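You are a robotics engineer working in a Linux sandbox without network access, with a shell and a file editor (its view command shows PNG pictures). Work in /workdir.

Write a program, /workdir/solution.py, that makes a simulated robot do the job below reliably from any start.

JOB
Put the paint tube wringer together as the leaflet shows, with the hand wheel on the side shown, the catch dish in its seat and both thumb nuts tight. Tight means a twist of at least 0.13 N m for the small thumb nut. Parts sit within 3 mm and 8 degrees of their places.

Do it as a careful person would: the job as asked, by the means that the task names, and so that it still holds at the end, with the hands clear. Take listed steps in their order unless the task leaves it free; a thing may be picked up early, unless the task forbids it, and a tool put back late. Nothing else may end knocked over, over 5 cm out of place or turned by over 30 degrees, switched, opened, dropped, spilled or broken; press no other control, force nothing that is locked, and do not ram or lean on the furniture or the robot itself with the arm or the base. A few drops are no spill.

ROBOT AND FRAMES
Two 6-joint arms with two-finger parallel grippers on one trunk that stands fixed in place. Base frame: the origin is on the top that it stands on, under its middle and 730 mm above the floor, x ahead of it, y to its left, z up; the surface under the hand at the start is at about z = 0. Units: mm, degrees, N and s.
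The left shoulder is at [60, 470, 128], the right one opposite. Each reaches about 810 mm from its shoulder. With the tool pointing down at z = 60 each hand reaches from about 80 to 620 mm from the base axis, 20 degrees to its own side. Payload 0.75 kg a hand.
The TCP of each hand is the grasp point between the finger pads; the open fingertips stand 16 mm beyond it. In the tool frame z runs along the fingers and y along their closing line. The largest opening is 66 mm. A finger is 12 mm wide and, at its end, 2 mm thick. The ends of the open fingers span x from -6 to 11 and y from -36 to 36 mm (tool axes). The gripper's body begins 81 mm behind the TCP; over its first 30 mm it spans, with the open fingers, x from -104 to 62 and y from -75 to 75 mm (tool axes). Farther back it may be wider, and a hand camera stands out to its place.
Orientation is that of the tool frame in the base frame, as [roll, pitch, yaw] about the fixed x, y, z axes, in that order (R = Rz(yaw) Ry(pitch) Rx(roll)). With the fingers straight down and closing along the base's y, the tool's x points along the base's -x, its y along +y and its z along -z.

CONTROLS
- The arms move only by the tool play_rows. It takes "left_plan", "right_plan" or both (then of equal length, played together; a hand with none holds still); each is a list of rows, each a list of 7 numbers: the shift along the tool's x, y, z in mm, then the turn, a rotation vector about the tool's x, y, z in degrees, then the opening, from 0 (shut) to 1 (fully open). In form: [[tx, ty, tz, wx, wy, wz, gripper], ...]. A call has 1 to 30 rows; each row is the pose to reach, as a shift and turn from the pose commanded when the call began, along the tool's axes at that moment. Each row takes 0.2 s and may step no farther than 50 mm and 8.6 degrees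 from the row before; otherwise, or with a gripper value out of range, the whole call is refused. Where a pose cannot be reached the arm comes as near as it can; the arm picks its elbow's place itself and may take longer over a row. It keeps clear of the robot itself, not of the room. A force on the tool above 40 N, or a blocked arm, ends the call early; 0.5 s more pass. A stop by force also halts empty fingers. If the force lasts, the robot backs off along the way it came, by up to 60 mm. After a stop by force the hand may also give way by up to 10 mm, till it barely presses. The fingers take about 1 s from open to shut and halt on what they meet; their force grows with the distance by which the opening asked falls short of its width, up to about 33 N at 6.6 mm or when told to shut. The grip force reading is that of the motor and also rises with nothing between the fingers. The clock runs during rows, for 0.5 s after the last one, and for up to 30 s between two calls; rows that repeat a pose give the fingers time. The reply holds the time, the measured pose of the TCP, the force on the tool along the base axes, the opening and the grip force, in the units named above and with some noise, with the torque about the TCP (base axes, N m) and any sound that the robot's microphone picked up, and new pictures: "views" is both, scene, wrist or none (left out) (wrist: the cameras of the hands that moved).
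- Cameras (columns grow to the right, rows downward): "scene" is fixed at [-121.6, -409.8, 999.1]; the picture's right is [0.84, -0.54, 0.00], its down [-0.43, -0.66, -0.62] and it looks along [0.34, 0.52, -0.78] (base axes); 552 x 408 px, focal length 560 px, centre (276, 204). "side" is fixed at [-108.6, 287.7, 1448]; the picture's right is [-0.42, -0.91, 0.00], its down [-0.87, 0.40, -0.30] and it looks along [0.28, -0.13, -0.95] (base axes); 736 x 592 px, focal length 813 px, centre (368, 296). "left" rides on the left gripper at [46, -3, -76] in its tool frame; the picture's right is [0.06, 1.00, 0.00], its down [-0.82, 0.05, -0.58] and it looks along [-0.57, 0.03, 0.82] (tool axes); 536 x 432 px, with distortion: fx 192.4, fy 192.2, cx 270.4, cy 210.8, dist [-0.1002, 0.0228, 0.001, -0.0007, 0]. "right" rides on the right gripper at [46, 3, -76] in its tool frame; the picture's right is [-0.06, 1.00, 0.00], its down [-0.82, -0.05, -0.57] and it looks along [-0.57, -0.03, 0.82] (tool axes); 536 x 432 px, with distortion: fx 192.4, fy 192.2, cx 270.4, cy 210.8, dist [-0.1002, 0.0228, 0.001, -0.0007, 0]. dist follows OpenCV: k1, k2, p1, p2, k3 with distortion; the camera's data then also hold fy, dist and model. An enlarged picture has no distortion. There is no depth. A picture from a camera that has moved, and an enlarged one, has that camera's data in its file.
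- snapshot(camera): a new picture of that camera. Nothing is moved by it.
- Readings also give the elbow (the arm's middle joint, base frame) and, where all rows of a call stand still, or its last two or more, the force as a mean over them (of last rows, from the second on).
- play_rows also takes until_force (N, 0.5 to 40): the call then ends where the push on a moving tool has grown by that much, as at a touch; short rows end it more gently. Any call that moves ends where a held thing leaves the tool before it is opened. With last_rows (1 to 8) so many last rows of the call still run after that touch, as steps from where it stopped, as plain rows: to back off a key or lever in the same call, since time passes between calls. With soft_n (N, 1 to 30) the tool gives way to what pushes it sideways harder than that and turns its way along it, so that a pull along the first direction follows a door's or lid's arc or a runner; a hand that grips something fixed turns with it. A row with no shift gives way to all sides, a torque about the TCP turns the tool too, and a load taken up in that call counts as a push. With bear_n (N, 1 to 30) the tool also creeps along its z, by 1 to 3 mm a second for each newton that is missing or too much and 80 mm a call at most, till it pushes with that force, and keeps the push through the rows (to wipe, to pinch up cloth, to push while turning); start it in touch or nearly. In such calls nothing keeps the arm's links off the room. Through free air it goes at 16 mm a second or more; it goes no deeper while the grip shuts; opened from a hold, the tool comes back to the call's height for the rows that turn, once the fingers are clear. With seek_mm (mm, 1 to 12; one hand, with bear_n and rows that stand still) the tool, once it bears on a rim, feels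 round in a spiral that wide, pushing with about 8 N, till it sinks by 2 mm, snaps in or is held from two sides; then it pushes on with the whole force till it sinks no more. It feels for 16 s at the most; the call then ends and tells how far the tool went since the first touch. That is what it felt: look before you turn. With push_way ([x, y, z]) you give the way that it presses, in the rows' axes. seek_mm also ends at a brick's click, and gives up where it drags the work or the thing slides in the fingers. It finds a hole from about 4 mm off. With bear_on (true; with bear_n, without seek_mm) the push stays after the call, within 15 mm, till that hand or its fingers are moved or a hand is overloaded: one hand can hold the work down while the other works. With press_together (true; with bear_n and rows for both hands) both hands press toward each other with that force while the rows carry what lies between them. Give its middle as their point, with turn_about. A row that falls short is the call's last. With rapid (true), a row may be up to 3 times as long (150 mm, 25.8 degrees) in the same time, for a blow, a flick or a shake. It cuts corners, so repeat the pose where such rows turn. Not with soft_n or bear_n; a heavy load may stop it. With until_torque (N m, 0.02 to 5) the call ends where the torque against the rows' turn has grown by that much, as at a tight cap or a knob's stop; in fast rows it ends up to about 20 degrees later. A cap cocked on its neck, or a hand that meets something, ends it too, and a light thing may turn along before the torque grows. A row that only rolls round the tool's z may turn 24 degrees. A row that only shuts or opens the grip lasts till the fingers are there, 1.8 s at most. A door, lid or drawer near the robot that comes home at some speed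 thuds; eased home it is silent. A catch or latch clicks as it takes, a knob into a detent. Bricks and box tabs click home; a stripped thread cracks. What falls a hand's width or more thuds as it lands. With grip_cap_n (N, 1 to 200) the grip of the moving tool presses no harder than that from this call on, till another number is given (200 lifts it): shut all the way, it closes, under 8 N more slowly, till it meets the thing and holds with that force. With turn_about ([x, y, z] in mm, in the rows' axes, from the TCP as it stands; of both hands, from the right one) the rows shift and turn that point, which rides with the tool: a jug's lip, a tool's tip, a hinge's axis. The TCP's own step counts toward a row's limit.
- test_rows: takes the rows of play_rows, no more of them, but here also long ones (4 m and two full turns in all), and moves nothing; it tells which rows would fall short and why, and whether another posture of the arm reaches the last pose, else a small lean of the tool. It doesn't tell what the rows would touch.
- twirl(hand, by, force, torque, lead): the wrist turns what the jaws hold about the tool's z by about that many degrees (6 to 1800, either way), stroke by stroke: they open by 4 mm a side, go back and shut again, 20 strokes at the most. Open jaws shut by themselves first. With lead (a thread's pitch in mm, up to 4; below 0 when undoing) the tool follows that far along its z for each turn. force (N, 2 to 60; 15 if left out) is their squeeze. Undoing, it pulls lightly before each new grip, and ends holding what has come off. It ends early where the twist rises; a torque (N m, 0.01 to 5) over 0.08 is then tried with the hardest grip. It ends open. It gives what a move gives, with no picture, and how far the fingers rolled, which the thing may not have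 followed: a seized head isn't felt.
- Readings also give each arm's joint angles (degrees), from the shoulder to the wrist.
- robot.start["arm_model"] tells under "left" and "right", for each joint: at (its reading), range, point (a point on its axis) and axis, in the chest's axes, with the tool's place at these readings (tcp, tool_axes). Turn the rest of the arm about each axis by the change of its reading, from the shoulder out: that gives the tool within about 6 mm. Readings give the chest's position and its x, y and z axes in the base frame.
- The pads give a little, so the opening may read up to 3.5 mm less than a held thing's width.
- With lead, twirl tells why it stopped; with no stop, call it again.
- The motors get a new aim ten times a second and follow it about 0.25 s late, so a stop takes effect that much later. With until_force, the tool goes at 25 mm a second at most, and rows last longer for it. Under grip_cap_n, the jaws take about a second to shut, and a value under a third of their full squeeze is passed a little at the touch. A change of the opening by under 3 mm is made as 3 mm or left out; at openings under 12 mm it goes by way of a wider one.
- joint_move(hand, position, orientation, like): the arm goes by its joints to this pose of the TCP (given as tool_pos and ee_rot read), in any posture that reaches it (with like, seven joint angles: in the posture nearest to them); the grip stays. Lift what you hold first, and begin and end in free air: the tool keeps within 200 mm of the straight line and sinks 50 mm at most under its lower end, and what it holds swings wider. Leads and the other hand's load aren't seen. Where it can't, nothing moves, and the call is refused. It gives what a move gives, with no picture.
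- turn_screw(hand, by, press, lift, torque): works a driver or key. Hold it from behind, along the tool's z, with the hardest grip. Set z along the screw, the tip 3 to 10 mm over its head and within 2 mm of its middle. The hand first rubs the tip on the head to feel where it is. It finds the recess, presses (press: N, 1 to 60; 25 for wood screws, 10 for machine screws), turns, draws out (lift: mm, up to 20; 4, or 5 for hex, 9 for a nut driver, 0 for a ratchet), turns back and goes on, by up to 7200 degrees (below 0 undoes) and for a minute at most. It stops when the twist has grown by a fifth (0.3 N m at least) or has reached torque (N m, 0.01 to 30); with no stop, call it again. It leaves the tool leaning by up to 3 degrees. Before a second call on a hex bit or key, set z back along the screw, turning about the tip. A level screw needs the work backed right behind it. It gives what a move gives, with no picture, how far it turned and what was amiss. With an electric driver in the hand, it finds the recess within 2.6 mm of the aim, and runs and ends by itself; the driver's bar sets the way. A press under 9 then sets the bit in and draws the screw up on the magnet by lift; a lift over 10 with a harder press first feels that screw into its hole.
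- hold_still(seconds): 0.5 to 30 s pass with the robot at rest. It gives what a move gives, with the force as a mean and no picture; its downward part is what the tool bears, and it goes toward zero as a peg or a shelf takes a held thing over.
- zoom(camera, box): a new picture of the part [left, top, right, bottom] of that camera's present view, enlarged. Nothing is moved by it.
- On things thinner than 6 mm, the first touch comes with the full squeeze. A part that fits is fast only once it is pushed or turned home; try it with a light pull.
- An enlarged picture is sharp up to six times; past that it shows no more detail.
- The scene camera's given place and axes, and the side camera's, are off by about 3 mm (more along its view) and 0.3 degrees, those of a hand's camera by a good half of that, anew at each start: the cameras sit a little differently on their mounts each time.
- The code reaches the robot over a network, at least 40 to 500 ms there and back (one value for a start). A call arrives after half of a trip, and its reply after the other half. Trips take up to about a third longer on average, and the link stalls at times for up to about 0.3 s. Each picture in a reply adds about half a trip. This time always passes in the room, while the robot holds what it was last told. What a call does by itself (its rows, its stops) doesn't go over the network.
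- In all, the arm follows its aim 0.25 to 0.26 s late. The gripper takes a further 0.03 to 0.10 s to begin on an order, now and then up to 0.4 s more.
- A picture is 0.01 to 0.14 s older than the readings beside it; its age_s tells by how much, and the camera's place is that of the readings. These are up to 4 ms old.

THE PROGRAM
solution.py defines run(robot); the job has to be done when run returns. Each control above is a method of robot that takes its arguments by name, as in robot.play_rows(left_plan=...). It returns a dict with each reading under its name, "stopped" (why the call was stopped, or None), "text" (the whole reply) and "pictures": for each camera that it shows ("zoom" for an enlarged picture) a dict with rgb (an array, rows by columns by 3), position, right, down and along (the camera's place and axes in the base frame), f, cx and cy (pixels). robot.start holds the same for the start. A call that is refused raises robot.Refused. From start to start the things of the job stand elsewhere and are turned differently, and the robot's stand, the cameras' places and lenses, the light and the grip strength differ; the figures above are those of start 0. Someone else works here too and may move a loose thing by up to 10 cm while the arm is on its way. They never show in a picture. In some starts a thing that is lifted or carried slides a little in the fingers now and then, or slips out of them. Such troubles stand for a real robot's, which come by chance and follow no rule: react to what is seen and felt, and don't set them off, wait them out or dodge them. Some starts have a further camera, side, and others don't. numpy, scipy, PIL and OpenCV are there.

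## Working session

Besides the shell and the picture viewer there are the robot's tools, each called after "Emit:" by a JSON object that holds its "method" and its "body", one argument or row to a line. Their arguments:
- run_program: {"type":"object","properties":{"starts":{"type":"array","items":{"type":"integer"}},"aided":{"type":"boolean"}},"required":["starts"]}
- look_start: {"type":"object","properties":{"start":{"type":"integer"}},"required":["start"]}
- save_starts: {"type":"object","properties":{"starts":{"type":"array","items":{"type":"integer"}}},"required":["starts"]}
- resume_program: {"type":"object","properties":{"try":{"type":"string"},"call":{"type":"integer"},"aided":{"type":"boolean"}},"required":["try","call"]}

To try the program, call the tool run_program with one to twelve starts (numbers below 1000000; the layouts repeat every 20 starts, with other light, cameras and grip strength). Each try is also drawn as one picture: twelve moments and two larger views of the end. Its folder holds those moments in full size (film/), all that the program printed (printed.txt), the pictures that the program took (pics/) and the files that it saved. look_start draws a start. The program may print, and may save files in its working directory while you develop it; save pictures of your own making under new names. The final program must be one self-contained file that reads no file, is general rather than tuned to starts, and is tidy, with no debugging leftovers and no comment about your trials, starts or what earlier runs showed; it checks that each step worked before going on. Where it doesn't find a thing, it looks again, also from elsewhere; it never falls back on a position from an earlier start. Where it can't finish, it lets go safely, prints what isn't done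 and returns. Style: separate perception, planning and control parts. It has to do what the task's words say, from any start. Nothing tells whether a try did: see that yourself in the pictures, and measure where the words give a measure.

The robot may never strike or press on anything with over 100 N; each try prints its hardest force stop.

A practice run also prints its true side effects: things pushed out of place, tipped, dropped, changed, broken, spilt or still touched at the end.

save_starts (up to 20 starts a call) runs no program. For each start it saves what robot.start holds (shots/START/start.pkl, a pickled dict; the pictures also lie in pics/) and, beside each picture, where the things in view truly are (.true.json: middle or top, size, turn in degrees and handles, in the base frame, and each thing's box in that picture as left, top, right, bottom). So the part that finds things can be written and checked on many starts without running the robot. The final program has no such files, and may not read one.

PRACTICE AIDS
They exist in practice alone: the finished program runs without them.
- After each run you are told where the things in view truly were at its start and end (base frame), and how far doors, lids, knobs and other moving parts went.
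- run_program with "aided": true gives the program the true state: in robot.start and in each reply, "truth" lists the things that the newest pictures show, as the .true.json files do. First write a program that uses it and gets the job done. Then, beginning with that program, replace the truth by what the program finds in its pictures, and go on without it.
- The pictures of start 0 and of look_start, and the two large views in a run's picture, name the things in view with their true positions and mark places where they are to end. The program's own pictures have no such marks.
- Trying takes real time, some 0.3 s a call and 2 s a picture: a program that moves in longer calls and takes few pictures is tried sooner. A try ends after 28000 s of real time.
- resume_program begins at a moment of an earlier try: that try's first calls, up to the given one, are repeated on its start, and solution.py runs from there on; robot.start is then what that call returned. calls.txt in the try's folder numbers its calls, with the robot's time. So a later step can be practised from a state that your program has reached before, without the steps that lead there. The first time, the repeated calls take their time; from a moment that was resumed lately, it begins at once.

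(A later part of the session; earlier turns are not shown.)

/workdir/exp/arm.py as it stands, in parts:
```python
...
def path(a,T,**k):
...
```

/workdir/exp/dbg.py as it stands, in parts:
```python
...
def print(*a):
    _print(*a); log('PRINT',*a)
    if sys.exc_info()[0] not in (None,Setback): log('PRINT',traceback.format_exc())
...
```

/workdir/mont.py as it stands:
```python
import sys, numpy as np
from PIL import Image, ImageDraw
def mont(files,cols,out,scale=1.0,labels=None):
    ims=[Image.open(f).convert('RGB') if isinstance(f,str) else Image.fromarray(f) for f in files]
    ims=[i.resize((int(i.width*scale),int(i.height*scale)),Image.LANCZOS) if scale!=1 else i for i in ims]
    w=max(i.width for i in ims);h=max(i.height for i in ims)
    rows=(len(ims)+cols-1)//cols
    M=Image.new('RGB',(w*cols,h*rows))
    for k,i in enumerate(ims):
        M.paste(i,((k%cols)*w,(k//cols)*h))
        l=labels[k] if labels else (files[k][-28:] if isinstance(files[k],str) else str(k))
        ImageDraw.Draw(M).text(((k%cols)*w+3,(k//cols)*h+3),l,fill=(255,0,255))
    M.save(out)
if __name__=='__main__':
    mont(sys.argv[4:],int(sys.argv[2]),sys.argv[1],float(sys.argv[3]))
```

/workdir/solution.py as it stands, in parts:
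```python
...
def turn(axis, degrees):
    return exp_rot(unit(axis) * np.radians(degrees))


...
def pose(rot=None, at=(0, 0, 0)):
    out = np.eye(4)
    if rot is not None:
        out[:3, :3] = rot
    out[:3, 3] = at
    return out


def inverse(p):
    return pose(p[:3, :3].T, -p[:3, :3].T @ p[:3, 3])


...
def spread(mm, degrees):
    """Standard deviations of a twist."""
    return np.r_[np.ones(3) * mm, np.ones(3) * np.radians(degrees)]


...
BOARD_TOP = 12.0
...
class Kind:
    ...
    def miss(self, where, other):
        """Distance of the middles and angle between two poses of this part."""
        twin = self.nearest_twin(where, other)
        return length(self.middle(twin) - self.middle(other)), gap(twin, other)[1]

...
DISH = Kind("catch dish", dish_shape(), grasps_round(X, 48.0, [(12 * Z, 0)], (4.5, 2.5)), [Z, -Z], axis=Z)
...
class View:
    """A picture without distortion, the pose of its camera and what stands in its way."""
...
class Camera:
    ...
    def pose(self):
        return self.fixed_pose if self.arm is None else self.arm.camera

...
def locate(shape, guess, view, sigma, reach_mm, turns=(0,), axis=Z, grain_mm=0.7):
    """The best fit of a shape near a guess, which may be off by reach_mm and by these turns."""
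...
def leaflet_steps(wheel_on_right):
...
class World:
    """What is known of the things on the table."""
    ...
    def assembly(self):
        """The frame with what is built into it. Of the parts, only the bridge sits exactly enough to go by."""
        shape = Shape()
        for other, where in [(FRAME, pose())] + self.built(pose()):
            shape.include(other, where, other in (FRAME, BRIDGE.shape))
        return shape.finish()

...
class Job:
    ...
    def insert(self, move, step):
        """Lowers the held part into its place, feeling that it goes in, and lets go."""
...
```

View /workdir/runs/035_start150/film.png

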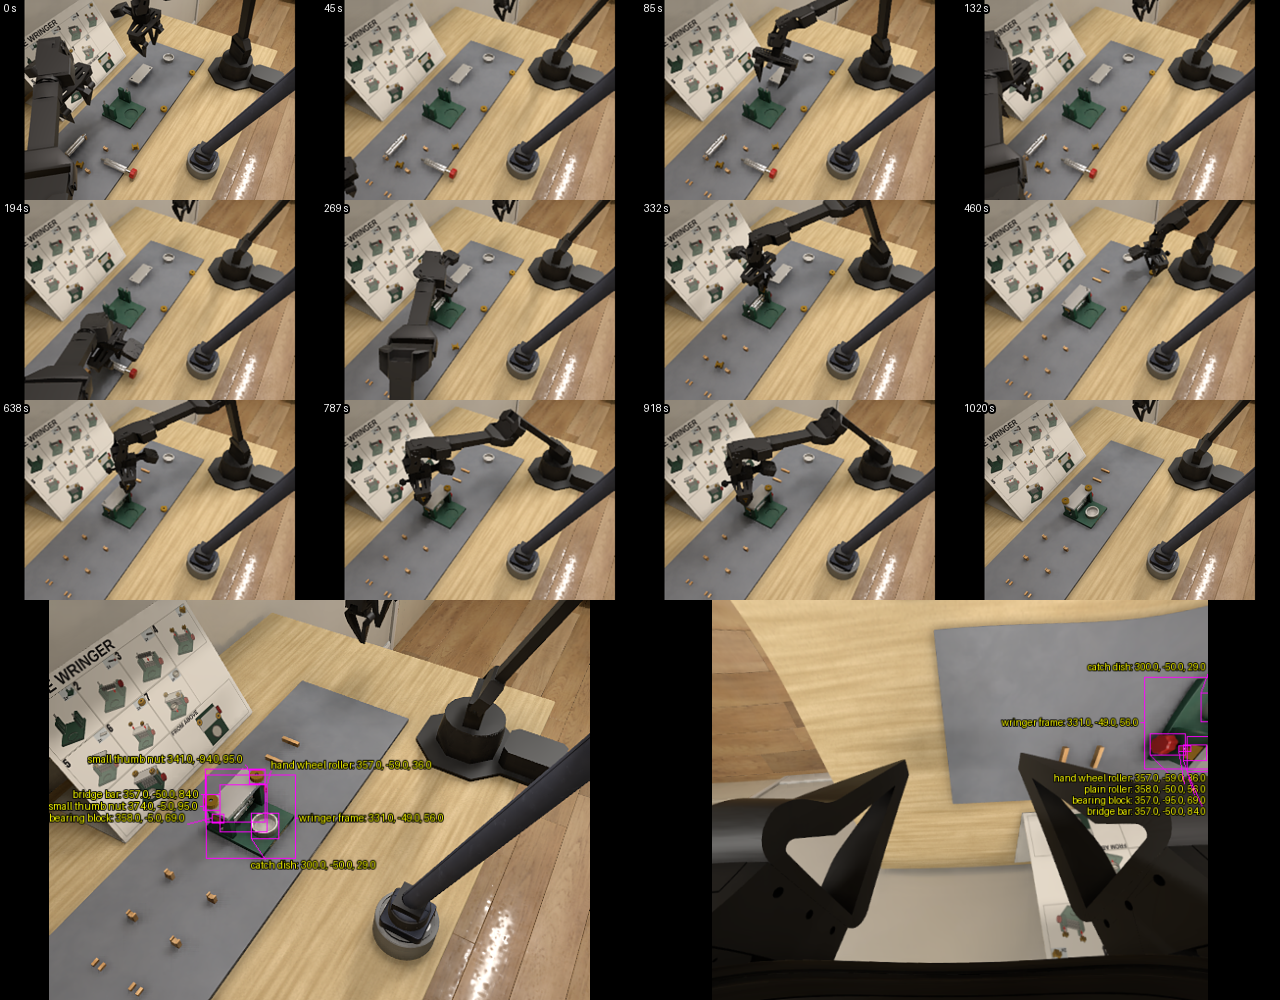

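```bash
cd /workdir && ls runs/035_start150/pics | tail -14; ls runs/035_start153/pics | tail -8; cat pic.py | head -30; cat dev.py | head -70; grep -n -i "dish" solution.py | cut -c1-170
```

```text
679_zoom.json
679_zoom.png
686_zoom.json
686_zoom.png
688_zoom.json
688_zoom.png
689_zoom.json
689_zoom.png
690_zoom.json
690_zoom.png
700_zoom.json
700_zoom.png
701_zoom.json
701_zoom.png
630_zoom.json
630_zoom.png
631_zoom.json
631_zoom.png
642_zoom.json
642_zoom.png
643_zoom.json
643_zoom.png
from dev import *
pic(sys.argv[1],[int(x) for x in sys.argv[2:]],cols=min(3,len(sys.argv)-2),scale=0.7)
import glob, pickle, sys, time, json, os
_src=''
for _f in sorted(glob.glob('/workdir/src/*.py')):
    exec(compile(open(_f).read(),_f,'exec'))
from mont import mont
np.set_printoptions(precision=2,suppress=True,linewidth=170)
def draw(view,items,up=1,crop=None):
    im=cv2.resize(view.rgb,None,fx=up,fy=up,interpolation=cv2.INTER_CUBIC)
    for k,(shape,where) in enumerate(items):
        p,t=view.model_edges(shape,where)
        for u in (view.project(p)+0.5)*up-0.5:
            cv2.circle(im,(int(round(u[0]*16)),int(round(u[1]*16))),14,[(255,0,255),(0,255,255),(255,255,0),(0,80,255)][k%4],-1,cv2.LINE_AA,4)
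    return im
def show(p):
    return f"{p[:3,3].round(2)} {Rotation.from_matrix(p[:3,:3]).as_euler('xyz',degrees=True).round(2)}"
def tw(t): return f"{t[:3].round(2)} {np.degrees(t[3:]).round(2)}"
def bundle(make,dims,obs,free,iters=6,reach=5,sig=spread(5,5)):
    """obs: list of [view,pose]; fits dims and poses"""
    for it in range(iters):
        sh=make(**dims); alts=[make(**{**dims,k:dims[k]+1e-4}) for k in free]
        n=len(free); N=n+6*len(obs); H=np.zeros((N,N)); g=np.zeros(N); H[:n,:n]+=np.eye(n)*3
        res=[]
        for i,o in enumerate(obs):
            v,w=o[:2]
            eye=carry(inverse(w),v.eye); rows=sh.edges(eye)
            m=EdgeMatch(v,sh,w,reach)
            idx=np.argmin(np.linalg.norm(m.points[:,None]-rows[None,:,:3],axis=2),axis=1)
            J,r,wt=m.equations(w,max(1.0,reach*0.5*(1-it/(iters-1.5))))
            D=np.stack([np.sum(((a.edges(eye)[idx,:3]-rows[idx,:3])/1e-4@w[:3,:3].T)*J[:,:3],1) if len(a.edges(eye))==len(rows) else 0*r for a in alts],1)
            A=np.zeros((len(r),N)); A[:,:n]=D; A[:,n+6*i:n+6*i+6]=J
            H+=A.T@(A*wt[:,None]); g+=A.T@(wt*r); H[n+6*i:n+6*i+6,n+6*i:n+6*i+6]+=np.diag(1/(o[2] if len(o)>2 else sig)**2)
            res.append(m.confirmed(w).mean())
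        d=np.linalg.solve(H,g)
        for k,x in zip(free,d): dims[k]+=x
        for i,o in enumerate(obs): o[1]=nudged(o[1],d[n+6*i:n+6*i+6])
    sd=np.sqrt(np.diag(np.linalg.inv(H)))[:n]
    print(' '.join(f'{k}={dims[k]:.2f}({s:.2f})' for k,s in zip(free,sd)),np.array(res))
def mkview(r):
    v=View(dict(rgb=r['rgb'],f=r['f'],cx=r['centre'][0]+0.5,cy=r['centre'][1]+0.5,right=r['pose'][:3,0],down=r['pose'][:3,1],along=r['pose'][:3,2],position=r['pose'][:3,3]))
    if r.get('tool') is not None: v.screens=[(finger_screens(r.get('opening',66)),r['tool'])]
    return v
def recs(d): return pickle.load(open(glob.glob(f'runs/{d}*/rec.pkl')[0],'rb'))
SHAPES={k.name.split()[-2 if 'roller' in k.name or 'bar' in k.name else -1]:k.shape for k in KINDS}; SHAPES.update(frame=FRAME,leaflet=LEAFLET,rests=RESTS,stand=STAND,core=CORE)
KIND={k.name.split()[-2 if 'roller' in k.name or 'bar' in k.name else -1]:k for k in KINDS}
import functools
@functools.lru_cache(64)
def runrecs(d): return {r['n']:r for r in recs(d)}
def getview(d,n):
    r=runrecs(d)[n]; f=sorted(glob.glob(f'runs/{d}*/pics/*_zoom.png'),key=lambda p:int(os.path.basename(p).split('_')[0]))[n-1]
    v=mkview(dict(r,rgb=cv2.imread(f)[...,::-1])); v.screens=[(SHAPES[s],w) for s,w in r['screens'] if s]+v.screens; v.rec=r
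    if r['tag']=='sight_held': v.screens=[(finger_screens(r['opening']),pose())]
    return v
def pic(d,ns,cols=3,out='v/a.png',scale=0.8,which=-1):
    ims=[]
    for n in ns:
        v=getview(d,n); fs=[f for f in v.rec['fits'] if f[0]]
        fs=[max(fs,key=lambda f:f[3]) if which is None else fs[which]] if fs else []
        ims.append(draw(v,[(SHAPES[f[0]],f[2]) for f in fs]))
    mont(ims,cols,out,scale,[str(n) for n in ns])
TRUTH=pickle.load(open('/workdir/truth.pkl','rb'))
def istrue(d,name,p,tol=22):
    lay=int(d.split('start')[1])%20; word={'wheel':'hand wheel','plain':'plain','block':'block','bridge':'bridge','nut':'nut','dish':'dish'}[name]
    ts=TRUTH[lay]; ts=ts['things'] if isinstance(ts,dict) and 'things' in ts else ts
    return any(word in t['name'] and length(np.array(t['centre'])-p)<tol for t in ts)
272:# dish lies towards its -x. The origins of the rollers are their middles, those of the other
337:def dish_shape():
540:DISH = Kind("catch dish", dish_shape(), grasps_round(X, 48.0, [(12 * Z, 0)], (4.5, 2.5)), [Z, -Z], axis=Z)
541:KINDS = (WHEEL_ROLLER, PLAIN_ROLLER, BLOCK, BRIDGE, NUT, DISH)
930:LEAST_MERIT = {WHEEL_ROLLER: 45, PLAIN_ROLLER: 18, BLOCK: 18, BRIDGE: 50, NUT: 18, DISH: 30}
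1009:    """Votes of the drawings for a hand wheel on the right (+) or left (-), seen from the dish."""
1598:            + [Step(DISH, pose(None, SEAT - 4.3 * Z), 4.3)])
1651:    LOOK_ALIKES = ((WHEEL_ROLLER, PLAIN_ROLLER), (BLOCK, NUT), (BRIDGE,), (DISH,))
```

```bash
cd /workdir && python3 -c "
import cv2
from mont import mont
fs=['runs/035_start150/pics/700_zoom.png','runs/035_start150/pics/701_zoom.png','runs/035_start153/pics/642_zoom.png','runs/035_start153/pics/643_zoom.png']
mont([cv2.imread(f)[...,::-1].copy() for f in fs],2,'v/a.png',1.0,['150a','150b','153a','153b'])
"; sed -n 268,350p solution.py; sed -n 1575,1645p solution.py
```

```text
        return rows[~self.hides(rows[:, :3] + 0.12 * rows[:, 6:], eye)]


# The frame's origin lies on the board between the posts. The rollers run along its y and the
# dish lies towards its -x. The origins of the rollers are their middles, those of the other
# parts the middles of their undersides.
BOARD_TOP = 12.0
POST_TOP, STUD_TOP, BRIDGE_TOP = 68.0, 88.1, 76.0
STUDS = ((16, 45), (-16, -45))
SEAT = np.array([-57.1, 0, 11.8])
FINGERTIP = 16.0
SHEET_UP = turn(Y, 30) @ Z


def frame_shape():
    shape = Shape(3.0)
    shape.box((-87.7, 35.9), (-52.7, 52.7), (2, SEAT[2]), "green")
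    post = ((4.6, SEAT[2]), (23.9, SEAT[2]), (23.9, 65.8), (22.1, POST_TOP), (6.5, POST_TOP), (4.6, 64.9))
    for x, y in STUDS:
        shape.box((-4.6, 4.6), (y - 5.9, y + 5.9), (SEAT[2], 19.9), "green")
        for side in (-1, 1):
            shape.prism([(side * across, y - 5.9, z) for across, z in post], 11.8 * Y, "green")
        shape.rod((x, y, POST_TOP), (x, y, STUD_TOP), 2.95, "steel", (0, 1.0))
    shape.weld()
    shape.circle(SEAT, Z, 25.15, hollow=True)
    return shape.finish()


def roller_shape(with_wheel):
    shape = Shape(2.0)
    shape.rod(-38 * Y, 38 * Y, 9.75, "steel", (1.55, 1.55))
    shape.rod(38 * Y, 53 * Y, 4, "steel", (None, 0.3))
    if with_wheel:
        shape.rod(-38 * Y, -56.2 * Y, 4, "steel", (None, None))
        shape.rod(-56.2 * Y, -71 * Y, 15.5, "red", (2.0, 2.0))
    else:
        shape.rod(-38 * Y, -53 * Y, 4, "steel", (None, 0.3))
    return shape.finish()


def block_shape():
    shape = Shape(1.2)
    web = ((2.2, 0), (4.1, 1.8), (4.1, 19.4), (-4.1, 19.4), (-4.1, 1.8), (-2.2, 0))
    flange = ((8.0, 7.2), (10.7, 7.2), (10.7, 19.4), (6.65, 19.4), (6.65, 9.2))
    shape.prism([(x, -6.65, z) for x, z in web], 13.3 * Y, "brass")
    for side in (-1, 1):
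        shape.prism([(-10, side * y, z) for y, z in flange], 20 * X, "brass")
    shape.weld()
    return shape.finish()


def bridge_shape():
    shape = Shape(2.0)
    shape.box((-24, 24), (-55, 55), (0, 8), "steel")
    for x, y in STUDS:
        shape.circle(np.array([x, y, 8.0]), Z, 3.75, hollow=True)
        shape.circle(np.array([x, y, 0.0]), -Z, 3.75, hollow=True)
    return shape.finish()


def nut_shape():
    shape = Shape(1.2)
    shape.rod(4 * Z, 14 * Z, 12.8, "brass", (0, 0.3))
    shape.rod(0 * Z, 4 * Z, 5.7, "brass", (0, None))
    shape.circle(14 * Z, Z, 3.35, hollow=True)
    shape.circle(0 * Z, -Z, 3.35, hollow=True)
    return shape.finish()


def dish_shape():
    shape = Shape(2.0)
    shape.rod(0 * Z, 18 * Z, 24, "white", (1.8, 0.2))
    shape.circle(18 * Z, Z, 20.7, hollow=True)
    return shape.finish()


def board_shape():
    shape = Shape(3.0)
    shape.box((-160, 120), (-430, 430), (-BOARD_TOP, 0))
    return shape.finish()


def core_shape():

    def lose(self, near=None):
        if near is not None or self.pose is not None:
            self.last_seen = self.kind.middle(self.pose) if near is None else near
        self.pose = None


class Step:
    """A step of the leaflet: a part's pose in the frame, and how far above that its way in begins."""

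    def __init__(self, kind, place, entry, proud=0.0):
        self.kind, self.place, self.entry = kind, place, entry
        self.proud = proud       # how far above its place the part stops when it is put on
        self.part = None
        self.done = False


def leaflet_steps(wheel_on_right):
    return ([Step(WHEEL_ROLLER, pose(turn(Z, 0 if wheel_on_right else 180), 24 * Z), 48),
             Step(PLAIN_ROLLER, pose(None, 44.2 * Z), 27.8)]
            + [Step(BLOCK, pose(None, (0, y, 48.2)), 19.8) for _, y in STUDS[::-1]]
            + [Step(BRIDGE, pose(None, POST_TOP * Z), STUD_TOP - POST_TOP + 1)]
            + [Step(NUT, pose(None, (x, y, BRIDGE_TOP)), STUD_TOP - BRIDGE_TOP + 1, 7.5) for x, y in STUDS[::-1]]
            + [Step(DISH, pose(None, SEAT - 4.3 * Z), 4.3)])


class World:
    """What is known of the things on the table."""

    def __init__(self, frame):
        self.frame = self.board = frame
        self.stand = pose()
        self.leaflets = [standing(frame @ pose(None, (140, y, 0)), 0) for y in (0, -90, 90)]      # till it is seen
        self.parts = [Part(step.kind) for step in leaflet_steps(True)]

    def missing(self):
        return [part for part in self.parts if part.pose is None and part.place is None]

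    def fixtures(self):
        return [(RESTS, self.board), (STAND, self.stand)] + [(LEAFLET, where) for where in self.leaflets]

    def built(self, frame, without=None):
        return [(p.kind.shape, frame @ p.place) for p in self.parts if p.place is not None and p is not without]

    def assembly(self):
        """The frame with what is built into it. Of the parts, only the bridge sits exactly enough to go by."""
        shape = Shape()
        for other, where in [(FRAME, pose())] + self.built(pose()):
            shape.include(other, where, other in (FRAME, BRIDGE.shape))
        return shape.finish()

    def loose(self, without=None):
        return [(p.kind.shape, p.pose) for p in self.parts if p.pose is not None and p is not without]

    def bodies(self, without=None):
        parts = self.built(self.frame, without) + self.loose(without)
        return self.fixtures() + [(CORE, self.board), (FRAME, self.frame)] + parts

    def terrain(self, without=None):
        return Terrain([(BOARD, self.board)] + self.bodies(without))

    def grounded(self, kind, where):
        """The pose set down on the board or the table, if it nearly lies on it or is sunk into it."""
        above, over_core = (Terrain([(shape, self.board)]).headroom(where[None], kind.shape.filling, 0)[0]
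                            for shape in (BOARD, CORE))
        return shifted(where, -above * Z) if abs(above) < 5 or over_core < -1 else where


# ======================================================================================
# The job: looking round
# ======================================================================================
```

```bash
cd /workdir && sed -n 1645,2189p solution.py
```

```text
# ======================================================================================

class Scout:
    """Moves the hands through free air and keeps the picture of the world up to date."""

    AREA = np.array([180, 260])          # half the size of what one look from above covers
    LOOK_ALIKES = ((WHEEL_ROLLER, PLAIN_ROLLER), (BLOCK, NUT), (BRIDGE,), (DISH,))
    SIGHTINGS = ((94, 0, 300, 0), (158, -45, 280, 70), (133, 10, 265, -20),      # distance, bearing, height, roll
                 (81, 35, 246, -90), (47, -30, 230, -150), (41, 0, 224, 120))

    def __init__(self, robot):
        self.arms = [Arm(robot, side) for side in ("left", "right")]
        self.cameras = {arm: Camera(robot, arm.side, arm) for arm in self.arms}
        self.fixed_cameras = [Camera(robot, name) for name in ("side", "scene") if name in robot.start["pictures"]]
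        self.active = None               # the arm that is out of its parking place
        self.world = None
        self.bearing = 0.0               # each search looks at the parts from another side

    @staticmethod
    def parking(arm, ahead=300, aside=450):
        return pose(turn(Y, 180), (ahead, np.sign(arm.kinematics.shoulder[1]) * aside, 220))

    def park(self):
        if self.active is not None:
            self.travel(self.active, self.parking(self.active))
            self.active = None

    def travel(self, arm, tool, load=None, headroom=30.0):
        if self.active is not arm:
            self.park()
        self.active = arm
        arm.follow(route(arm, tool, self.world.terrain(), load, headroom), 35 if load is None else 22)

    def aim(self, target, eye, roll=None, arms=None):
        """Points a hand's camera at a target; returns that camera."""
        terrain, choices = self.world.terrain(), []
        for arm in arms or self.arms:
            wrist = heading(target - arm.kinematics.shoulder) if roll is None else roll
            cost, tool = lookout(arm, target, eye, wrist, terrain)
            choices.append((cost - 50 * (arm is self.active), arm, tool))
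        _, arm, tool = min(choices, key=lambda choice: choice[0])
        if tool is None:
            raise Setback("no hand can look there")
        self.travel(arm, tool, headroom=40)
        return self.cameras[arm]

    def find_workplace(self):
        """Finds the frame, moving the arms out of the cameras' way if need be, and parks both hands."""
        frame = self._seek_frame(self.fixed_cameras)
        for ahead, aside in ((300, 450), (400, 520), (230, 250), (300, 450)):
            for arm in self.arms:
                arm.swing_to(self.parking(arm, ahead, aside))
            if frame is None:
                frame = self._seek_frame(self.fixed_cameras + (list(self.cameras.values()) if aside < 300 else []))
            if frame is not None and ahead == 300:
                self.world = World(frame)
                return
        raise Setback("it is nowhere to be seen")

    def measure_arms(self):
        """Measures both arms against the frame."""
        for arm in self.arms:
            if not arm.calibration.sightings:
                self._measure_fingers(arm)
            self._measure_arm(arm)
        self.world.stand = pose(None, flat(np.mean([arm.calibration.offset for arm in self.arms], axis=0)))

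    def _seek_frame(self, cameras):
        shape = FRAME if self.world is None else self.world.assembly()
        for camera in cameras:
            for point in green_places(camera.look(grid([150, 500], [-350, 400], [35]), 0)):
                fit = find_frame(shape, camera.look([point], 110), point)
                if fit.support > 0.6:
                    return standing(fit.pose, BOARD_TOP)
        return None

    def _measure_fingers(self, arm):
        """Corrects the camera's place on the hand by where it sees the fingertips."""
        outlines = finger_outlines(arm.opening)
        view = self.cameras[arm].look(carry(arm.tool, outlines.samples[:, :3]), 4)
        view.pose, view.screens = arm.calibration.first_mount, []
        fit = locate(outlines, pose(), view, spread(4, 0.001), 6)
        if fit.support > 0.7:
            arm.calibration.first_mount = inverse(fit.pose) @ arm.calibration.first_mount

    def _measure_arm(self, arm):
        frame, calibration = self.world.frame, arm.calibration
        middle = carry(frame, FRAME.middle)
        homeward = unit(flat(arm.kinematics.shoulder - middle))
        for count, (distance, bearing, height, roll) in enumerate(self.SIGHTINGS * 2):
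            if count >= len(self.SIGHTINGS) and len(calibration.sightings) >= 5:
                return
            eye = flat(middle) + distance * turn(Z, np.sign(homeward[1]) * bearing) @ homeward + height * Z
            rough = len(calibration.sightings) < 2
            view = self.aim(middle, eye, roll, [arm]).look(carry(frame, FRAME.hull), 40 if rough else 12)
            fit = locate(FRAME, frame, view, spread(15, 4), 60 if rough else 15, range(-8, 9, 2), grain_mm=1.5)
            if fit.support > 0.62:
                calibration.add(arm.q, view.pose, fit, frame)
        if len(calibration.sightings) < 3:
            raise Setback(f"the {arm.side} hand does not make out the frame")

    def read_leaflet(self):
        """Finds the leaflet; returns whether it shows the hand wheel on the right."""
        guess, votes = self.world.leaflets[0], 0
        side = 1 if guess[1, 3] > 0 else -1
        sheet = carry(guess, [up * SHEET_UP + y * Y for up in (0, 305) for y in (-270, 270)])
        middle = carry(guess, 110 * SHEET_UP)
        hands = (self.aim(middle, middle + (-250, y, 370), 0) for y in (100 * side, -100 * side))
        for camera in itertools.chain(hands, self.fixed_cameras):
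            view = camera.look(sheet, 0)
            fit = find_leaflet(view, guess)
            if fit.support > 0.7 and len(self.world.leaflets) > 1:
                self.world.leaflets = [standing(fit.pose, 0)]
            votes += wheel_side(view, fit.pose)
            if abs(votes) >= 2 and len(self.world.leaflets) == 1:
                break
        if not votes:
            raise Setback("it cannot be read")
        return votes > 0

    def search(self, wanted=KINDS, near=None, attempt=0):
        """Looks from above, area after area, till no part of the wanted kinds is missing.

        Later attempts follow fainter leads, look from other sides and reckon with leaning parts.
        """
        areas = [carry(self.world.board, (-20, y, 0)) for y in (220, -220)]
        areas += [np.array([x, y, BOARD_TOP]) for x, y in ((150, 220), (150, -220), (480, 400), (480, -400))]
        if near is not None:
            areas = sorted(areas + [flat(near) + BOARD_TOP * Z], key=lambda middle: length(middle - near))
        aside = 90 * turn(Z, 130 * attempt) @ X * (attempt > 1)
        for rank, middle in enumerate(areas):
            if any(part.kind in wanted for part in self.world.missing()):
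                self._sweep(middle, middle + 400 * Z + aside, effort=attempt - rank)
        self.bearing += 130

    def _sweep(self, middle, eye, effort):
        world, camera = self.world, self.aim(middle, eye)
        corners = grid([0, self.AREA[0]], [0, self.AREA[1]], [0])
        screens = world.fixtures() + world.built(world.frame) + world.loose()
        views = [camera.look(middle + corners - corner, 5, screens) for corner in corners]
        kinds = [kind for kind in KINDS if any(part.kind is kind for part in world.missing())]
        outlined, half = [(BOARD, world.board), (FRAME, world.frame)], self.AREA + 20
        found = leads(kinds, views, middle, half, Terrain(outlined[:1]).under, outlined, leaning=effort > 1)
        found += [(15, BLOCK, point) for point in brass_spots(from_above(views, middle, half), world.terrain())]
        self._follow([lead for lead in found if lead[0] >= (-30 if effort > 0 else 14)])

    def _follow(self, found):
        """Inspects the leads, the best first, till a few have come to nothing."""
        world, in_vain = self.world, []
        for _, kind, point in sorted(found, key=lambda lead: -lead[0]):
            rivals = next(group for group in self.LOOK_ALIKES if kind in group)
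            wanted = any(part.kind in rivals for part in world.missing())
            explained = any(shape.clearance(carry(inverse(where), [point]))[0] < 5 for shape, where in world.loose())
            tried = any(group is rivals and length(point - other) < 15 for group, other in in_vain)
            if wanted and not explained and not tried and len(in_vain) < 4 and not self.inspect(rivals, point):
                in_vain.append((rivals, point))

    def inspect(self, kinds, point):
        """Looks closely at a point and books the missing part that lies there, if any."""
        radius = max(kind.shape.radius for kind in kinds)
        levels = self.world.terrain().levels(point, radius)
        for aside in ((-50, 0, 0), (30, 100, 0), (0, -100, 0)):
            eye = point + (170 + 2 * radius) * Z + turn(Z, self.bearing) @ aside
            view = self.aim(point, eye).look([point], 1.2 * radius + 13, self.world.bodies())
            kind, fit = recognise(kinds, view, point, levels, 15)
            if not convincing(kind, fit, view) or (len(levels) > 1 and fit.support < 0.8):
                leaning = recognise(kinds, view, point, levels, 15, leaning=True)
                if merit(*leaning, view) > merit(kind, fit, view) + 6:
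                    kind, fit = leaning
            if convincing(kind, fit, view):
                for part in [part for part in self.world.missing() if part.kind is kind][:1]:
                    part.pose = self.world.grounded(kind, fit.pose)
                    return True
                return False
            if merit(kind, fit, view) < 0:
                break
        return False

    def sight_loose(self, arm, part):
        """The pose of a loose part as the hand above it sees it."""
        kind, middle = part.kind, part.kind.middle(part.pose)
        view = self.cameras[arm].look(carry(part.pose, kind.shape.hull), 10, self.world.bodies(part))
        fits = [locate(kind.shape, part.pose, view, spread((6, 6, 3), (2, 2, 8)), 10, (-4, -2, 0, 2, 4))]
        if fits[0].support < 0.72:
            fits.append(recognise([kind], view, middle, [middle[2] - kind.height(part.pose[:3, :3])], 25)[1])
        fit = max(fits, key=lambda fit: merit(kind, fit, view))
        if fit.support < 0.6 or fit.weakest < 0.48:
            part.lose()
            raise Setback(f"the {kind.name} is not where it was")
        return fit.pose

    def sight_held(self, arm, kind, hold):
        """The pose of a held part in the tool's frame."""
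        view = self.cameras[arm].look(carry(arm.tool @ hold, kind.shape.hull), 6)
        view.pose, view.screens = arm.calibration.mount(), [(finger_screens(arm.opening), pose())]
        near = locate(kind.shape, hold, view, spread((3, 1, 3), (2, 6, 2)), 3, (-5, 0, 5), Y)
        slid = locate(kind.shape, hold, view, spread((8, 1, 8), (4, 25, 4)), 10, range(-28, 29, 4), Y)
        fit = slid if slid.support > near.support + 0.04 else near
        if fit.support < 0.55:
            raise Setback(f"the {kind.name} has shifted in the fingers")
        return fit.pose

    def sight_frame(self, arm, screens=()):
        """The pose of the frame as the hand above it sees it. The world follows if it has moved."""
        world, shape = self.world, self.world.assembly()
        view = self.cameras[arm].look(carry(world.frame, FRAME.hull), 4, screens)
        loosely, closely = spread((30, 30, 1.5), (0.3, 0.3, 20)), spread(1.5, (0.3, 0.3, 1))
        rough = locate(shape, world.frame, view, loosely, 25, range(-15, 16, 3), grain_mm=1.2)
        near, moved = (locate(shape, guess, view, closely, 3) for guess in (world.frame, rough.pose))
        fit = moved if moved.support > near.support + 0.02 else near
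        if fit.support < 0.6 or fit.weakest < 0.4 or fit.count < 40 or abs(fit.pose[2, 3] - BOARD_TOP) > 6:
            raise Setback("the frame is not where it was")
        if np.any(np.array(gap(standing(fit.pose, BOARD_TOP), world.frame)) > (2, 1)):
            world.frame = standing(fit.pose, BOARD_TOP)
        return fit.pose

    def sight_seat(self, arm, kind, place, screens):
        """The pose of the frame, refined on its edges round a place."""
        frame = self.sight_frame(arm, screens)
        view = self.cameras[arm].look(carry(frame @ place, kind.shape.hull), 10, screens + self.world.built(frame))
        fit = locate(FRAME, frame, view, spread(0.6, 0.2), 1.5)
        return fit.pose if fit.support > 0.6 and fit.count >= 12 and gap(fit.pose, frame)[0] < 2.5 else frame

    def sight_built(self, arm, part, place, sigma):
        """The poses of the frame and of a part in it, the latter in the frame's axes."""
        shape = part.kind.shape
        frame = self.sight_frame(arm, [(shape, self.world.frame @ place)])
        screens = [(FRAME, frame)] + self.world.built(frame, part)
        view = self.cameras[arm].look(carry(frame @ place, shape.hull), 8, screens)
        fit = locate(shape, frame @ place, view, sigma, 5)
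        if fit.support < 0.48 or fit.weakest < 0.4 or merit(part.kind, fit, view) < 5:
            raise Setback(f"the {part.kind.name} is not in its place")
        return frame, inverse(frame) @ fit.pose

    def check_frame(self):
        """Makes sure where the frame stands."""
        middle = carry(self.world.frame, FRAME.middle)
        camera = self.aim(middle, middle + (-100, 0, 300))
        try:
            self.sight_frame(camera.arm)
        except Setback:
            frame = self._seek_frame([camera] + self.fixed_cameras)
            if frame is None:
                raise
            self.world.frame = frame


# ======================================================================================
# The job: putting the wringer together
# ======================================================================================

class Job:
    MISHAPS = (Setback, ValueError, IndexError, cv2.error)      # the last three from fits to an empty view
    ATTEMPTS = 9                 # for each step of the leaflet
    HOVER = 22.0                 # height over a part's way in from which the hand takes aim
    DITHER = ((0, 0), (0, 0), (0.7, 0.5), (-0.7, -0.5), (0.7, -0.7), (-0.7, 0.7))
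    ROLL_END = 166.0             # the strokes on a nut run between minus and plus this roll
    SEATED, TIGHT = 0.11, 0.2    # twists in N m at which a nut bears, and is tight with a margin

    def __init__(self, robot):
        self.scout = Scout(robot)
        self.steps = leaflet_steps(True)
        self.load = None         # the part in the hand, with its move
        self.hold = None         # that part's pose in the tool's frame

    @property
    def world(self):
        return self.scout.world

    def work(self):
        scout = self.scout
        self.persist("frame", lambda _: scout.find_workplace())
        self.persist("arms", lambda _: scout.measure_arms())
        self.steps = leaflet_steps(self.persist("leaflet", lambda _: scout.read_leaflet()))
        self.persist("parts", lambda attempt: scout.search(attempt=attempt))
        for step in self.steps:
            self.persist(step.kind.name, functools.partial(self.carry_out, step), self.ATTEMPTS)

    def persist(self, subject, action, attempts=3):
        """Calls action(attempt) till it works, freeing the hand after each setback."""
        for attempt in range(attempts):
            try:
                if attempt:
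                    self.free_hand()
                return action(attempt)
            except self.MISHAPS as mishap:
                print(f"{subject}: {mishap}")
        raise Setback(f"too many setbacks with the {subject}")

    def carry_out(self, step, attempt):
        if attempt:
            self.look_again(step, attempt)
        if step.part is None:
            self.fetch(step, attempt)
        if step.kind is NUT:
            self.tighten(step)
        step.done = True

    def look_again(self, step, attempt):
        """After a setback, checks the frame, the step's place and, if setbacks go on, all loose parts."""
        self.scout.check_frame()
        lost = [part for part in self.world.missing() if part.kind is step.kind]
        if lost and step.part is None:
            middle = step.kind.middle(self.world.frame @ step.place)
            with contextlib.suppress(Setback):
                self.confirm(self.scout.aim(middle, middle + (-70, 0, 170)).arm, lost[0], step)
        if attempt % 3 == 0:
            for part in self.world.parts:
                part.lose()
            self.scout.search()

    def choose(self, step, attempt):
        """The loose part for a step. Parts that have gone missing are looked for first."""
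        for part in self.world.missing():
            if part.kind is step.kind or part.last_seen is not None:
                self.scout.search([part.kind], part.last_seen, attempt)
        parts = [part for part in self.world.parts if part.kind is step.kind and part.pose is not None]
        if not parts:
            raise Setback("it is nowhere to be seen")
        goal = self.world.frame @ step.place
        return min(parts, key=lambda part: part.pose[1, 3] - 2000 * (gap(part.pose, goal)[0] < 40))

    def fetch(self, step, attempt):
        """Brings a part to its place, by way of stops on the table if need be."""
        part = self.choose(step, attempt)
        for _ in range(5):
            move = self.take(part, step)
            if move.final:
                self.insert(move, step)
                self.confirm(move.arm, part, step)
                return
            self.set_down(move.end)
        raise Setback("it cannot be turned the right way up")

    def confirm(self, arm, part, step):
        """Books a part as built in, once the hand sees it in its place."""
        sigma = spread((1.5, 1.5, 1.5 + step.proud / 2), 2)
        _, seen = self.scout.sight_built(arm, part, shifted(step.place, 0.8 * step.proud * Z), sigma)
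        place = shifted(step.place, np.clip(seen[2, 3] - step.place[2, 3], 0, step.proud) * Z)
        mm, degrees = part.kind.miss(seen, place)
        if mm > 3 + step.proud / 4 or degrees > 7 + step.proud:
            raise Setback("it has not stayed in its place")
        part.pose, part.place, step.part = None, place, part

    def take(self, part, step):
        kind, world = part.kind, self.world
        for _ in range(3):
            planner = Planner(self.scout.arms, world.terrain(part), kind)
            goal = world.frame @ shifted(step.place, step.proud * Z)
            try:
                move = planner.next_move(part.pose, goal, step.entry - step.proud + self.HOVER)
            except Setback:
                part.lose()
                raise
            arm, out = move.arm, way_out(move.tool)
            self.scout.travel(arm, shifted(move.tool, Planner.STANDOFF * out))
            seen, planned = self.scout.sight_loose(arm, part), part.pose
            part.pose = world.grounded(kind, seen)
            if np.all(np.array(kind.miss(part.pose, planned)) < (5, 6)):
                break
        else:
            raise Setback("it does not lie still")
        tool = kind.nearest_twin(seen, move.start) @ move.grasp.tool
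        arm.open_to(move.opening)
        arm.glide(shifted(tool, 16 * out))
        arm.settle(shifted(tool, 16 * out), 1.2, 2)
        arm.glide(tool, 5)
        arm.settle(tool, 0.6, 1.5, 6)
        part.lose()
        if gap(arm.tool, tool)[0] > 3.5:
            raise Setback("the fingers do not get round it")
        arm.shut()
        if not -3.5 < arm.opening - move.grasp.width < 1.5:
            raise Setback("the fingers have missed it")
        self.load, self.hold = (part, move), inverse(move.grasp.tool)
        arm.glide(shifted(tool, 22 * Z), 7)
        self.check_hold()
        return move

    def holds(self):
        return self.load is not None and self.load[1].arm.opening > 4

    def check_hold(self):
        part, move = self.load
        if not self.holds():
            raise Setback("it has slipped out")
        self.hold = self.scout.sight_held(move.arm, part.kind, self.hold)

    def bring_over(self, where, height):
        part, move = self.load
        tool = shifted(where, height * Z) @ inverse(self.hold)
        self.scout.travel(move.arm, tool, carry(self.hold, part.kind.shape.filling), 15)

    def let_go(self, rise):
        part, move = self.load
        arm = move.arm
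        arm.glide(arm.tool, free=False)
        part.lose(part.kind.middle(arm.tool @ self.hold))
        self.load = None
        arm.open_to(move.grasp.width + Planner.RELEASE)
        arm.glide(shifted(arm.tool, rise * way_out(arm.tool)), 7)
        arm.open_to(arm.WIDEST)

    def set_down(self, where):
        part, move = self.load
        self.bring_over(where, 20)
        move.arm.settle(shifted(where, 10 * Z) @ inverse(self.hold), 1.2, 2, 4)
        move.arm.glide(shifted(where, -3 * Z) @ inverse(self.hold), 3, free=False)
        self.let_go(Planner.STANDOFF)
        part.pose = where

    def insert(self, move, step):
        """Lowers the held part into its place, feeling that it goes in, and lets go."""
        arm, part = move.arm, self.load[0]
        place = shifted(inverse(self.world.frame) @ move.end, -step.proud * Z)
        self.bring_over(self.world.frame @ place, step.entry + self.HOVER)
        for dither in self.DITHER:
            self.check_hold()
            frame = self.scout.sight_seat(arm, part.kind, place, [(part.kind.shape, arm.tool @ self.hold)])
            place = part.kind.nearest_twin(place, inverse(frame) @ arm.tool @ self.hold)
            tool = frame @ shifted(place, (*dither, 0)) @ inverse(self.hold)
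            hover = shifted(tool, (step.entry + self.HOVER) * Z)
            if not arm.reaches(hover, -3.0) or angle_between(tool[:3, 2], (move.end @ move.grasp.tool)[:3, 2]) > 25:
                raise Setback("it has turned too far in the fingers")
            if gap(arm.tool, hover)[0] < 12 and self.lower(arm, tool, step):
                break
            arm.glide(hover, 5)
        else:
            raise Setback("it does not go in")
        self.let_go(max(Planner.STANDOFF, step.entry + 20))

    @staticmethod
    def lower(arm, tool, step):
        """Goes down to a tool pose in stages; returns False where the part catches on the way."""
        above = shifted(tool, (step.entry + 4) * Z)
        arm.glide(above, 6)
        arm.settle(above, 0.4)
        for height in [*np.arange(step.entry - 7, step.proud + 3, -14), step.proud - 3]:
            arm.glide(shifted(tool, height * Z), 2 if height > step.entry - 12 else 4, free=False)
            if arm.tool[2, 3] - tool[2, 3] > height + 4.8:
                arm.glide(shifted(tool, (height - 5) * Z), 2, free=False)
                if arm.tool[2, 3] - tool[2, 3] > height + 4.8:
                    return False
        return True

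    def tighten(self, step):
        """Runs a nut down its stud stroke by stroke, then twists it tight by the wrist's torque."""
        stud = (self.world.frame @ step.place)[:3, 3]
        arm = min(self.scout.arms, key=lambda arm: length(stud - arm.kinematics.shoulder - arm.calibration.offset))
        self.scout.travel(arm, upright(arm, stud + 50 * Z, -self.ROLL_END + 6), headroom=20)
        arm.open_to(42)
        idle, height = [], np.inf
        seated = gap(step.part.place, step.place)[0] < 1.5
        for _ in range(20):
            arm.roll_to(-self.ROLL_END - 4)
            idle.append(arm.roll(4))
            height = min(self.grip_nut(arm, step, 2.0 if seated else 1.0), height - 0.8)
            if seated:
                twists = self.stroke(arm, 5, 40, np.median(idle), self.TIGHT, 3)
            else:
                span = 2 * self.ROLL_END - 2
                twists = self.stroke(arm, span if height > 2.8 else 23.5, span, np.median(idle), self.SEATED, 1)
            arm.roll(-1)
            arm.glide(arm.tool, free=False)
            arm.open_to(42)
            if seated and np.mean(sorted(twists)[-2:]) > self.TIGHT:
                break
            seated = max(twists) > self.SEATED
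        else:
            raise Setback("it does not come tight")
        arm.glide(upright(arm, arm.tool[:3, 3] + 30 * Z, arm.posture(arm.tool)[5]), 6)
        arm.open_to(arm.WIDEST)
        if gap(step.part.place, step.place)[0] > 2.8:
            raise Setback("it binds above its seat")

    def grip_nut(self, arm, step, pad_x):
        """Shuts the upright hand on the nut on its stud; returns the nut's height over its seat."""
        try:
            frame, nut = self.scout.sight_built(arm, step.part, step.part.place, spread((0.15, 0.15, 4), 0.5))
        except Setback:
            step.part.lose((self.world.frame @ step.place)[:3, 3])
            step.part.place, step.part = None, None
            raise
        height = float(np.clip(nut[2, 3] - step.place[2, 3], 0, step.entry))
        step.part.place = shifted(step.place, height * Z)
        tip = NUT.middle(frame @ nut) - 2.5 * Z
        tool = upright(arm, tip + FINGERTIP * Z, arm.posture(arm.tool)[5]) @ pose(None, -pad_x * X)
        if arm.tool[2, 3] > tool[2, 3] + 8:
            arm.glide(tool, 5)
        arm.settle(tool, 0.6, 1.5)
        arm.shut()
        if abs(arm.opening - 24.8) > 2:
            raise Setback("the fingers have missed it")
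        arm.glide(shifted(arm.tool, -1.5 * Z), free=False)
        return height

    @staticmethod
    def stroke(arm, step, span, idle, enough, times):
        """Rolls on in steps till the twist has been enough so many times; returns the twists felt."""
        width, twists = arm.opening, []
        for _ in range(int(span / step)):
            twists.append(arm.roll(step) - idle)
            if np.sum(np.array(twists) > enough) >= times or arm.opening < width - 1.8:
                break
        return twists

    def free_hand(self):
        """Puts back whatever the working hand still holds, opens it and lifts it clear."""
        arm = self.scout.active
        if arm is None:
            return
        if not self.holds():
            if self.load is not None:
                self.load[0].lose(arm.tool[:3, 3])
            self.load = None
            arm.glide(arm.tool, free=False)
            arm.open_to(arm.opening + 10)
        arm.glide(raised(arm, 40), 7)
        if arm.adrift:
            arm.swing_to(arm.tool)
        if self.load is not None:
            self.set_down(self.load[1].start)
        arm.open_to(arm.WIDEST)

    def finish(self):
        """Leaves the hands empty and clear, and tells what is not done."""
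        for _ in range(3):
            try:
                if not all(step.done for step in self.steps):
                    self.free_hand()
                self.scout.park()
                break
            except self.MISHAPS as mishap:
                print(f"Clearing the hands: {mishap}")
        left = [step.kind.name for step in self.steps if not step.done]
        print("Not done: " + ", ".join(left) if left else "The wringer is together and both nuts are tight.")


def run(robot):
    job = Job(robot)
    try:
        job.work()
    except Setback as setback:
        print(f"Giving up: {setback}")
    job.finish()
```

View /workdir/v/a.png

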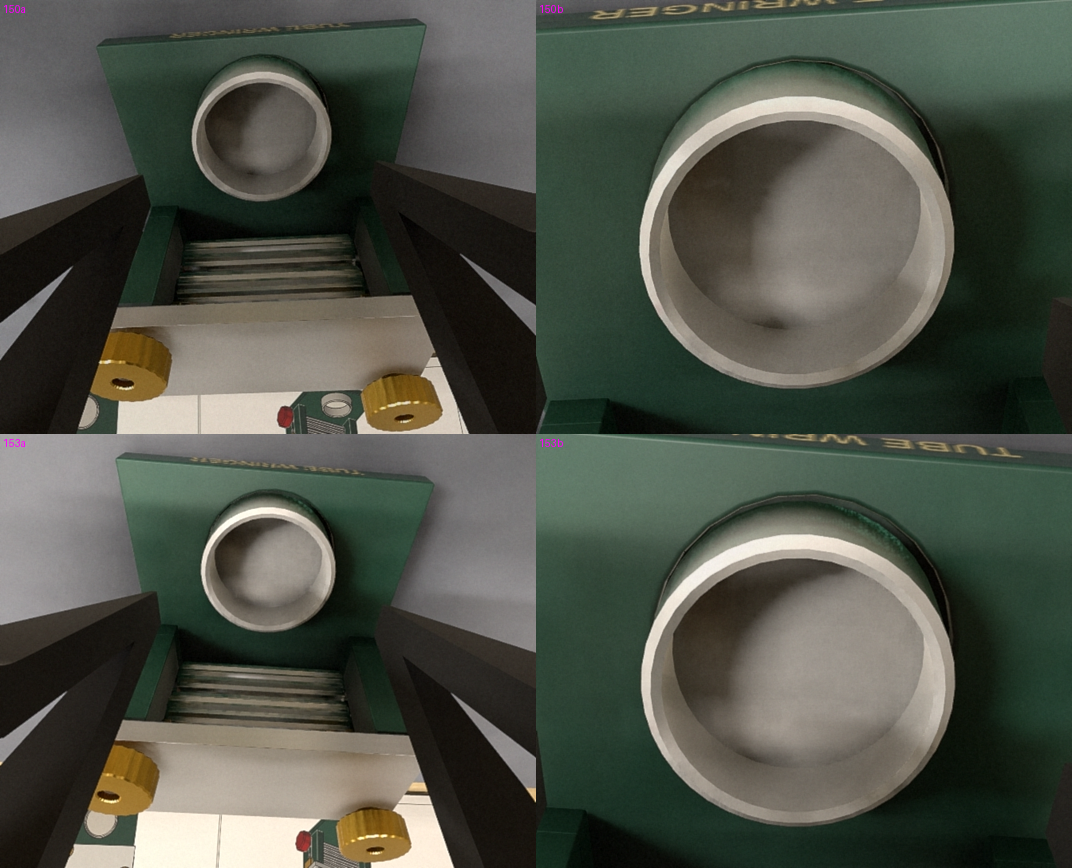

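```bash
cd /workdir && cat runs/035_start150/pics/700_zoom.json; echo; cat > /tmp/tilt.py <<'E'
import sys; sys.path.insert(0,'/workdir')
from dev import *
def load(p):
    j=json.load(open(p+'.json')); j['rgb']=cv2.imread(p+'.png')[...,::-1].copy()
    return View(j)
for s,a,b,c,yaw in ((150,700,701,(357.5,-49.5),-0.8),(153,642,643,(360,105),0)):
    va,vb=(load(f'runs/035_start{s}/pics/{n}_zoom') for n in (a,b))
    g=pose(turn(Z,yaw),(*c,BOARD_TOP))
    w=World(g)
    for p,st in zip(w.parts,leaflet_steps(True)): p.place=st.place
    sh=w.assembly()
    f=locate(sh,g,va,spread(15,4),60,range(-8,9,2),grain_mm=1.2)
    for _ in range(3): f=locate(sh,f.pose,va,spread(4,2),3)
    place=leaflet_steps(True)[-1].place
    d=locate(DISH.shape,f.pose@place,vb,spread(3,6),5)
    d=locate(DISH.shape,d.pose,vb,spread(3,6),2)
    print(s,'frame support %.2f dish support %.2f'%(f.support,d.support),'miss (mm, deg)',np.round(DISH.miss(inverse(f.pose)@d.pose,place),1))
E
python3 /tmp/tilt.py; md5sum solution.py
```

```text
{"position": [238.7, -41.2, 148.9], "right": [0.1194, 0.9917, 0.049], "down": [0.7208, -0.1206, 0.6826], "along": [0.6828, -0.0463, -0.7291], "f": 353.2, "cx": 257.4, "cy": 246.4, "age_s": 0.023}
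150 frame support 0.75 dish support 0.90 miss (mm, deg) [1.6 1. ]
153 frame support 0.71 dish support 0.87 miss (mm, deg) [1.1 0.4]
4a947a6423feecc48cf6bf19fb2123e4  solution.py
```

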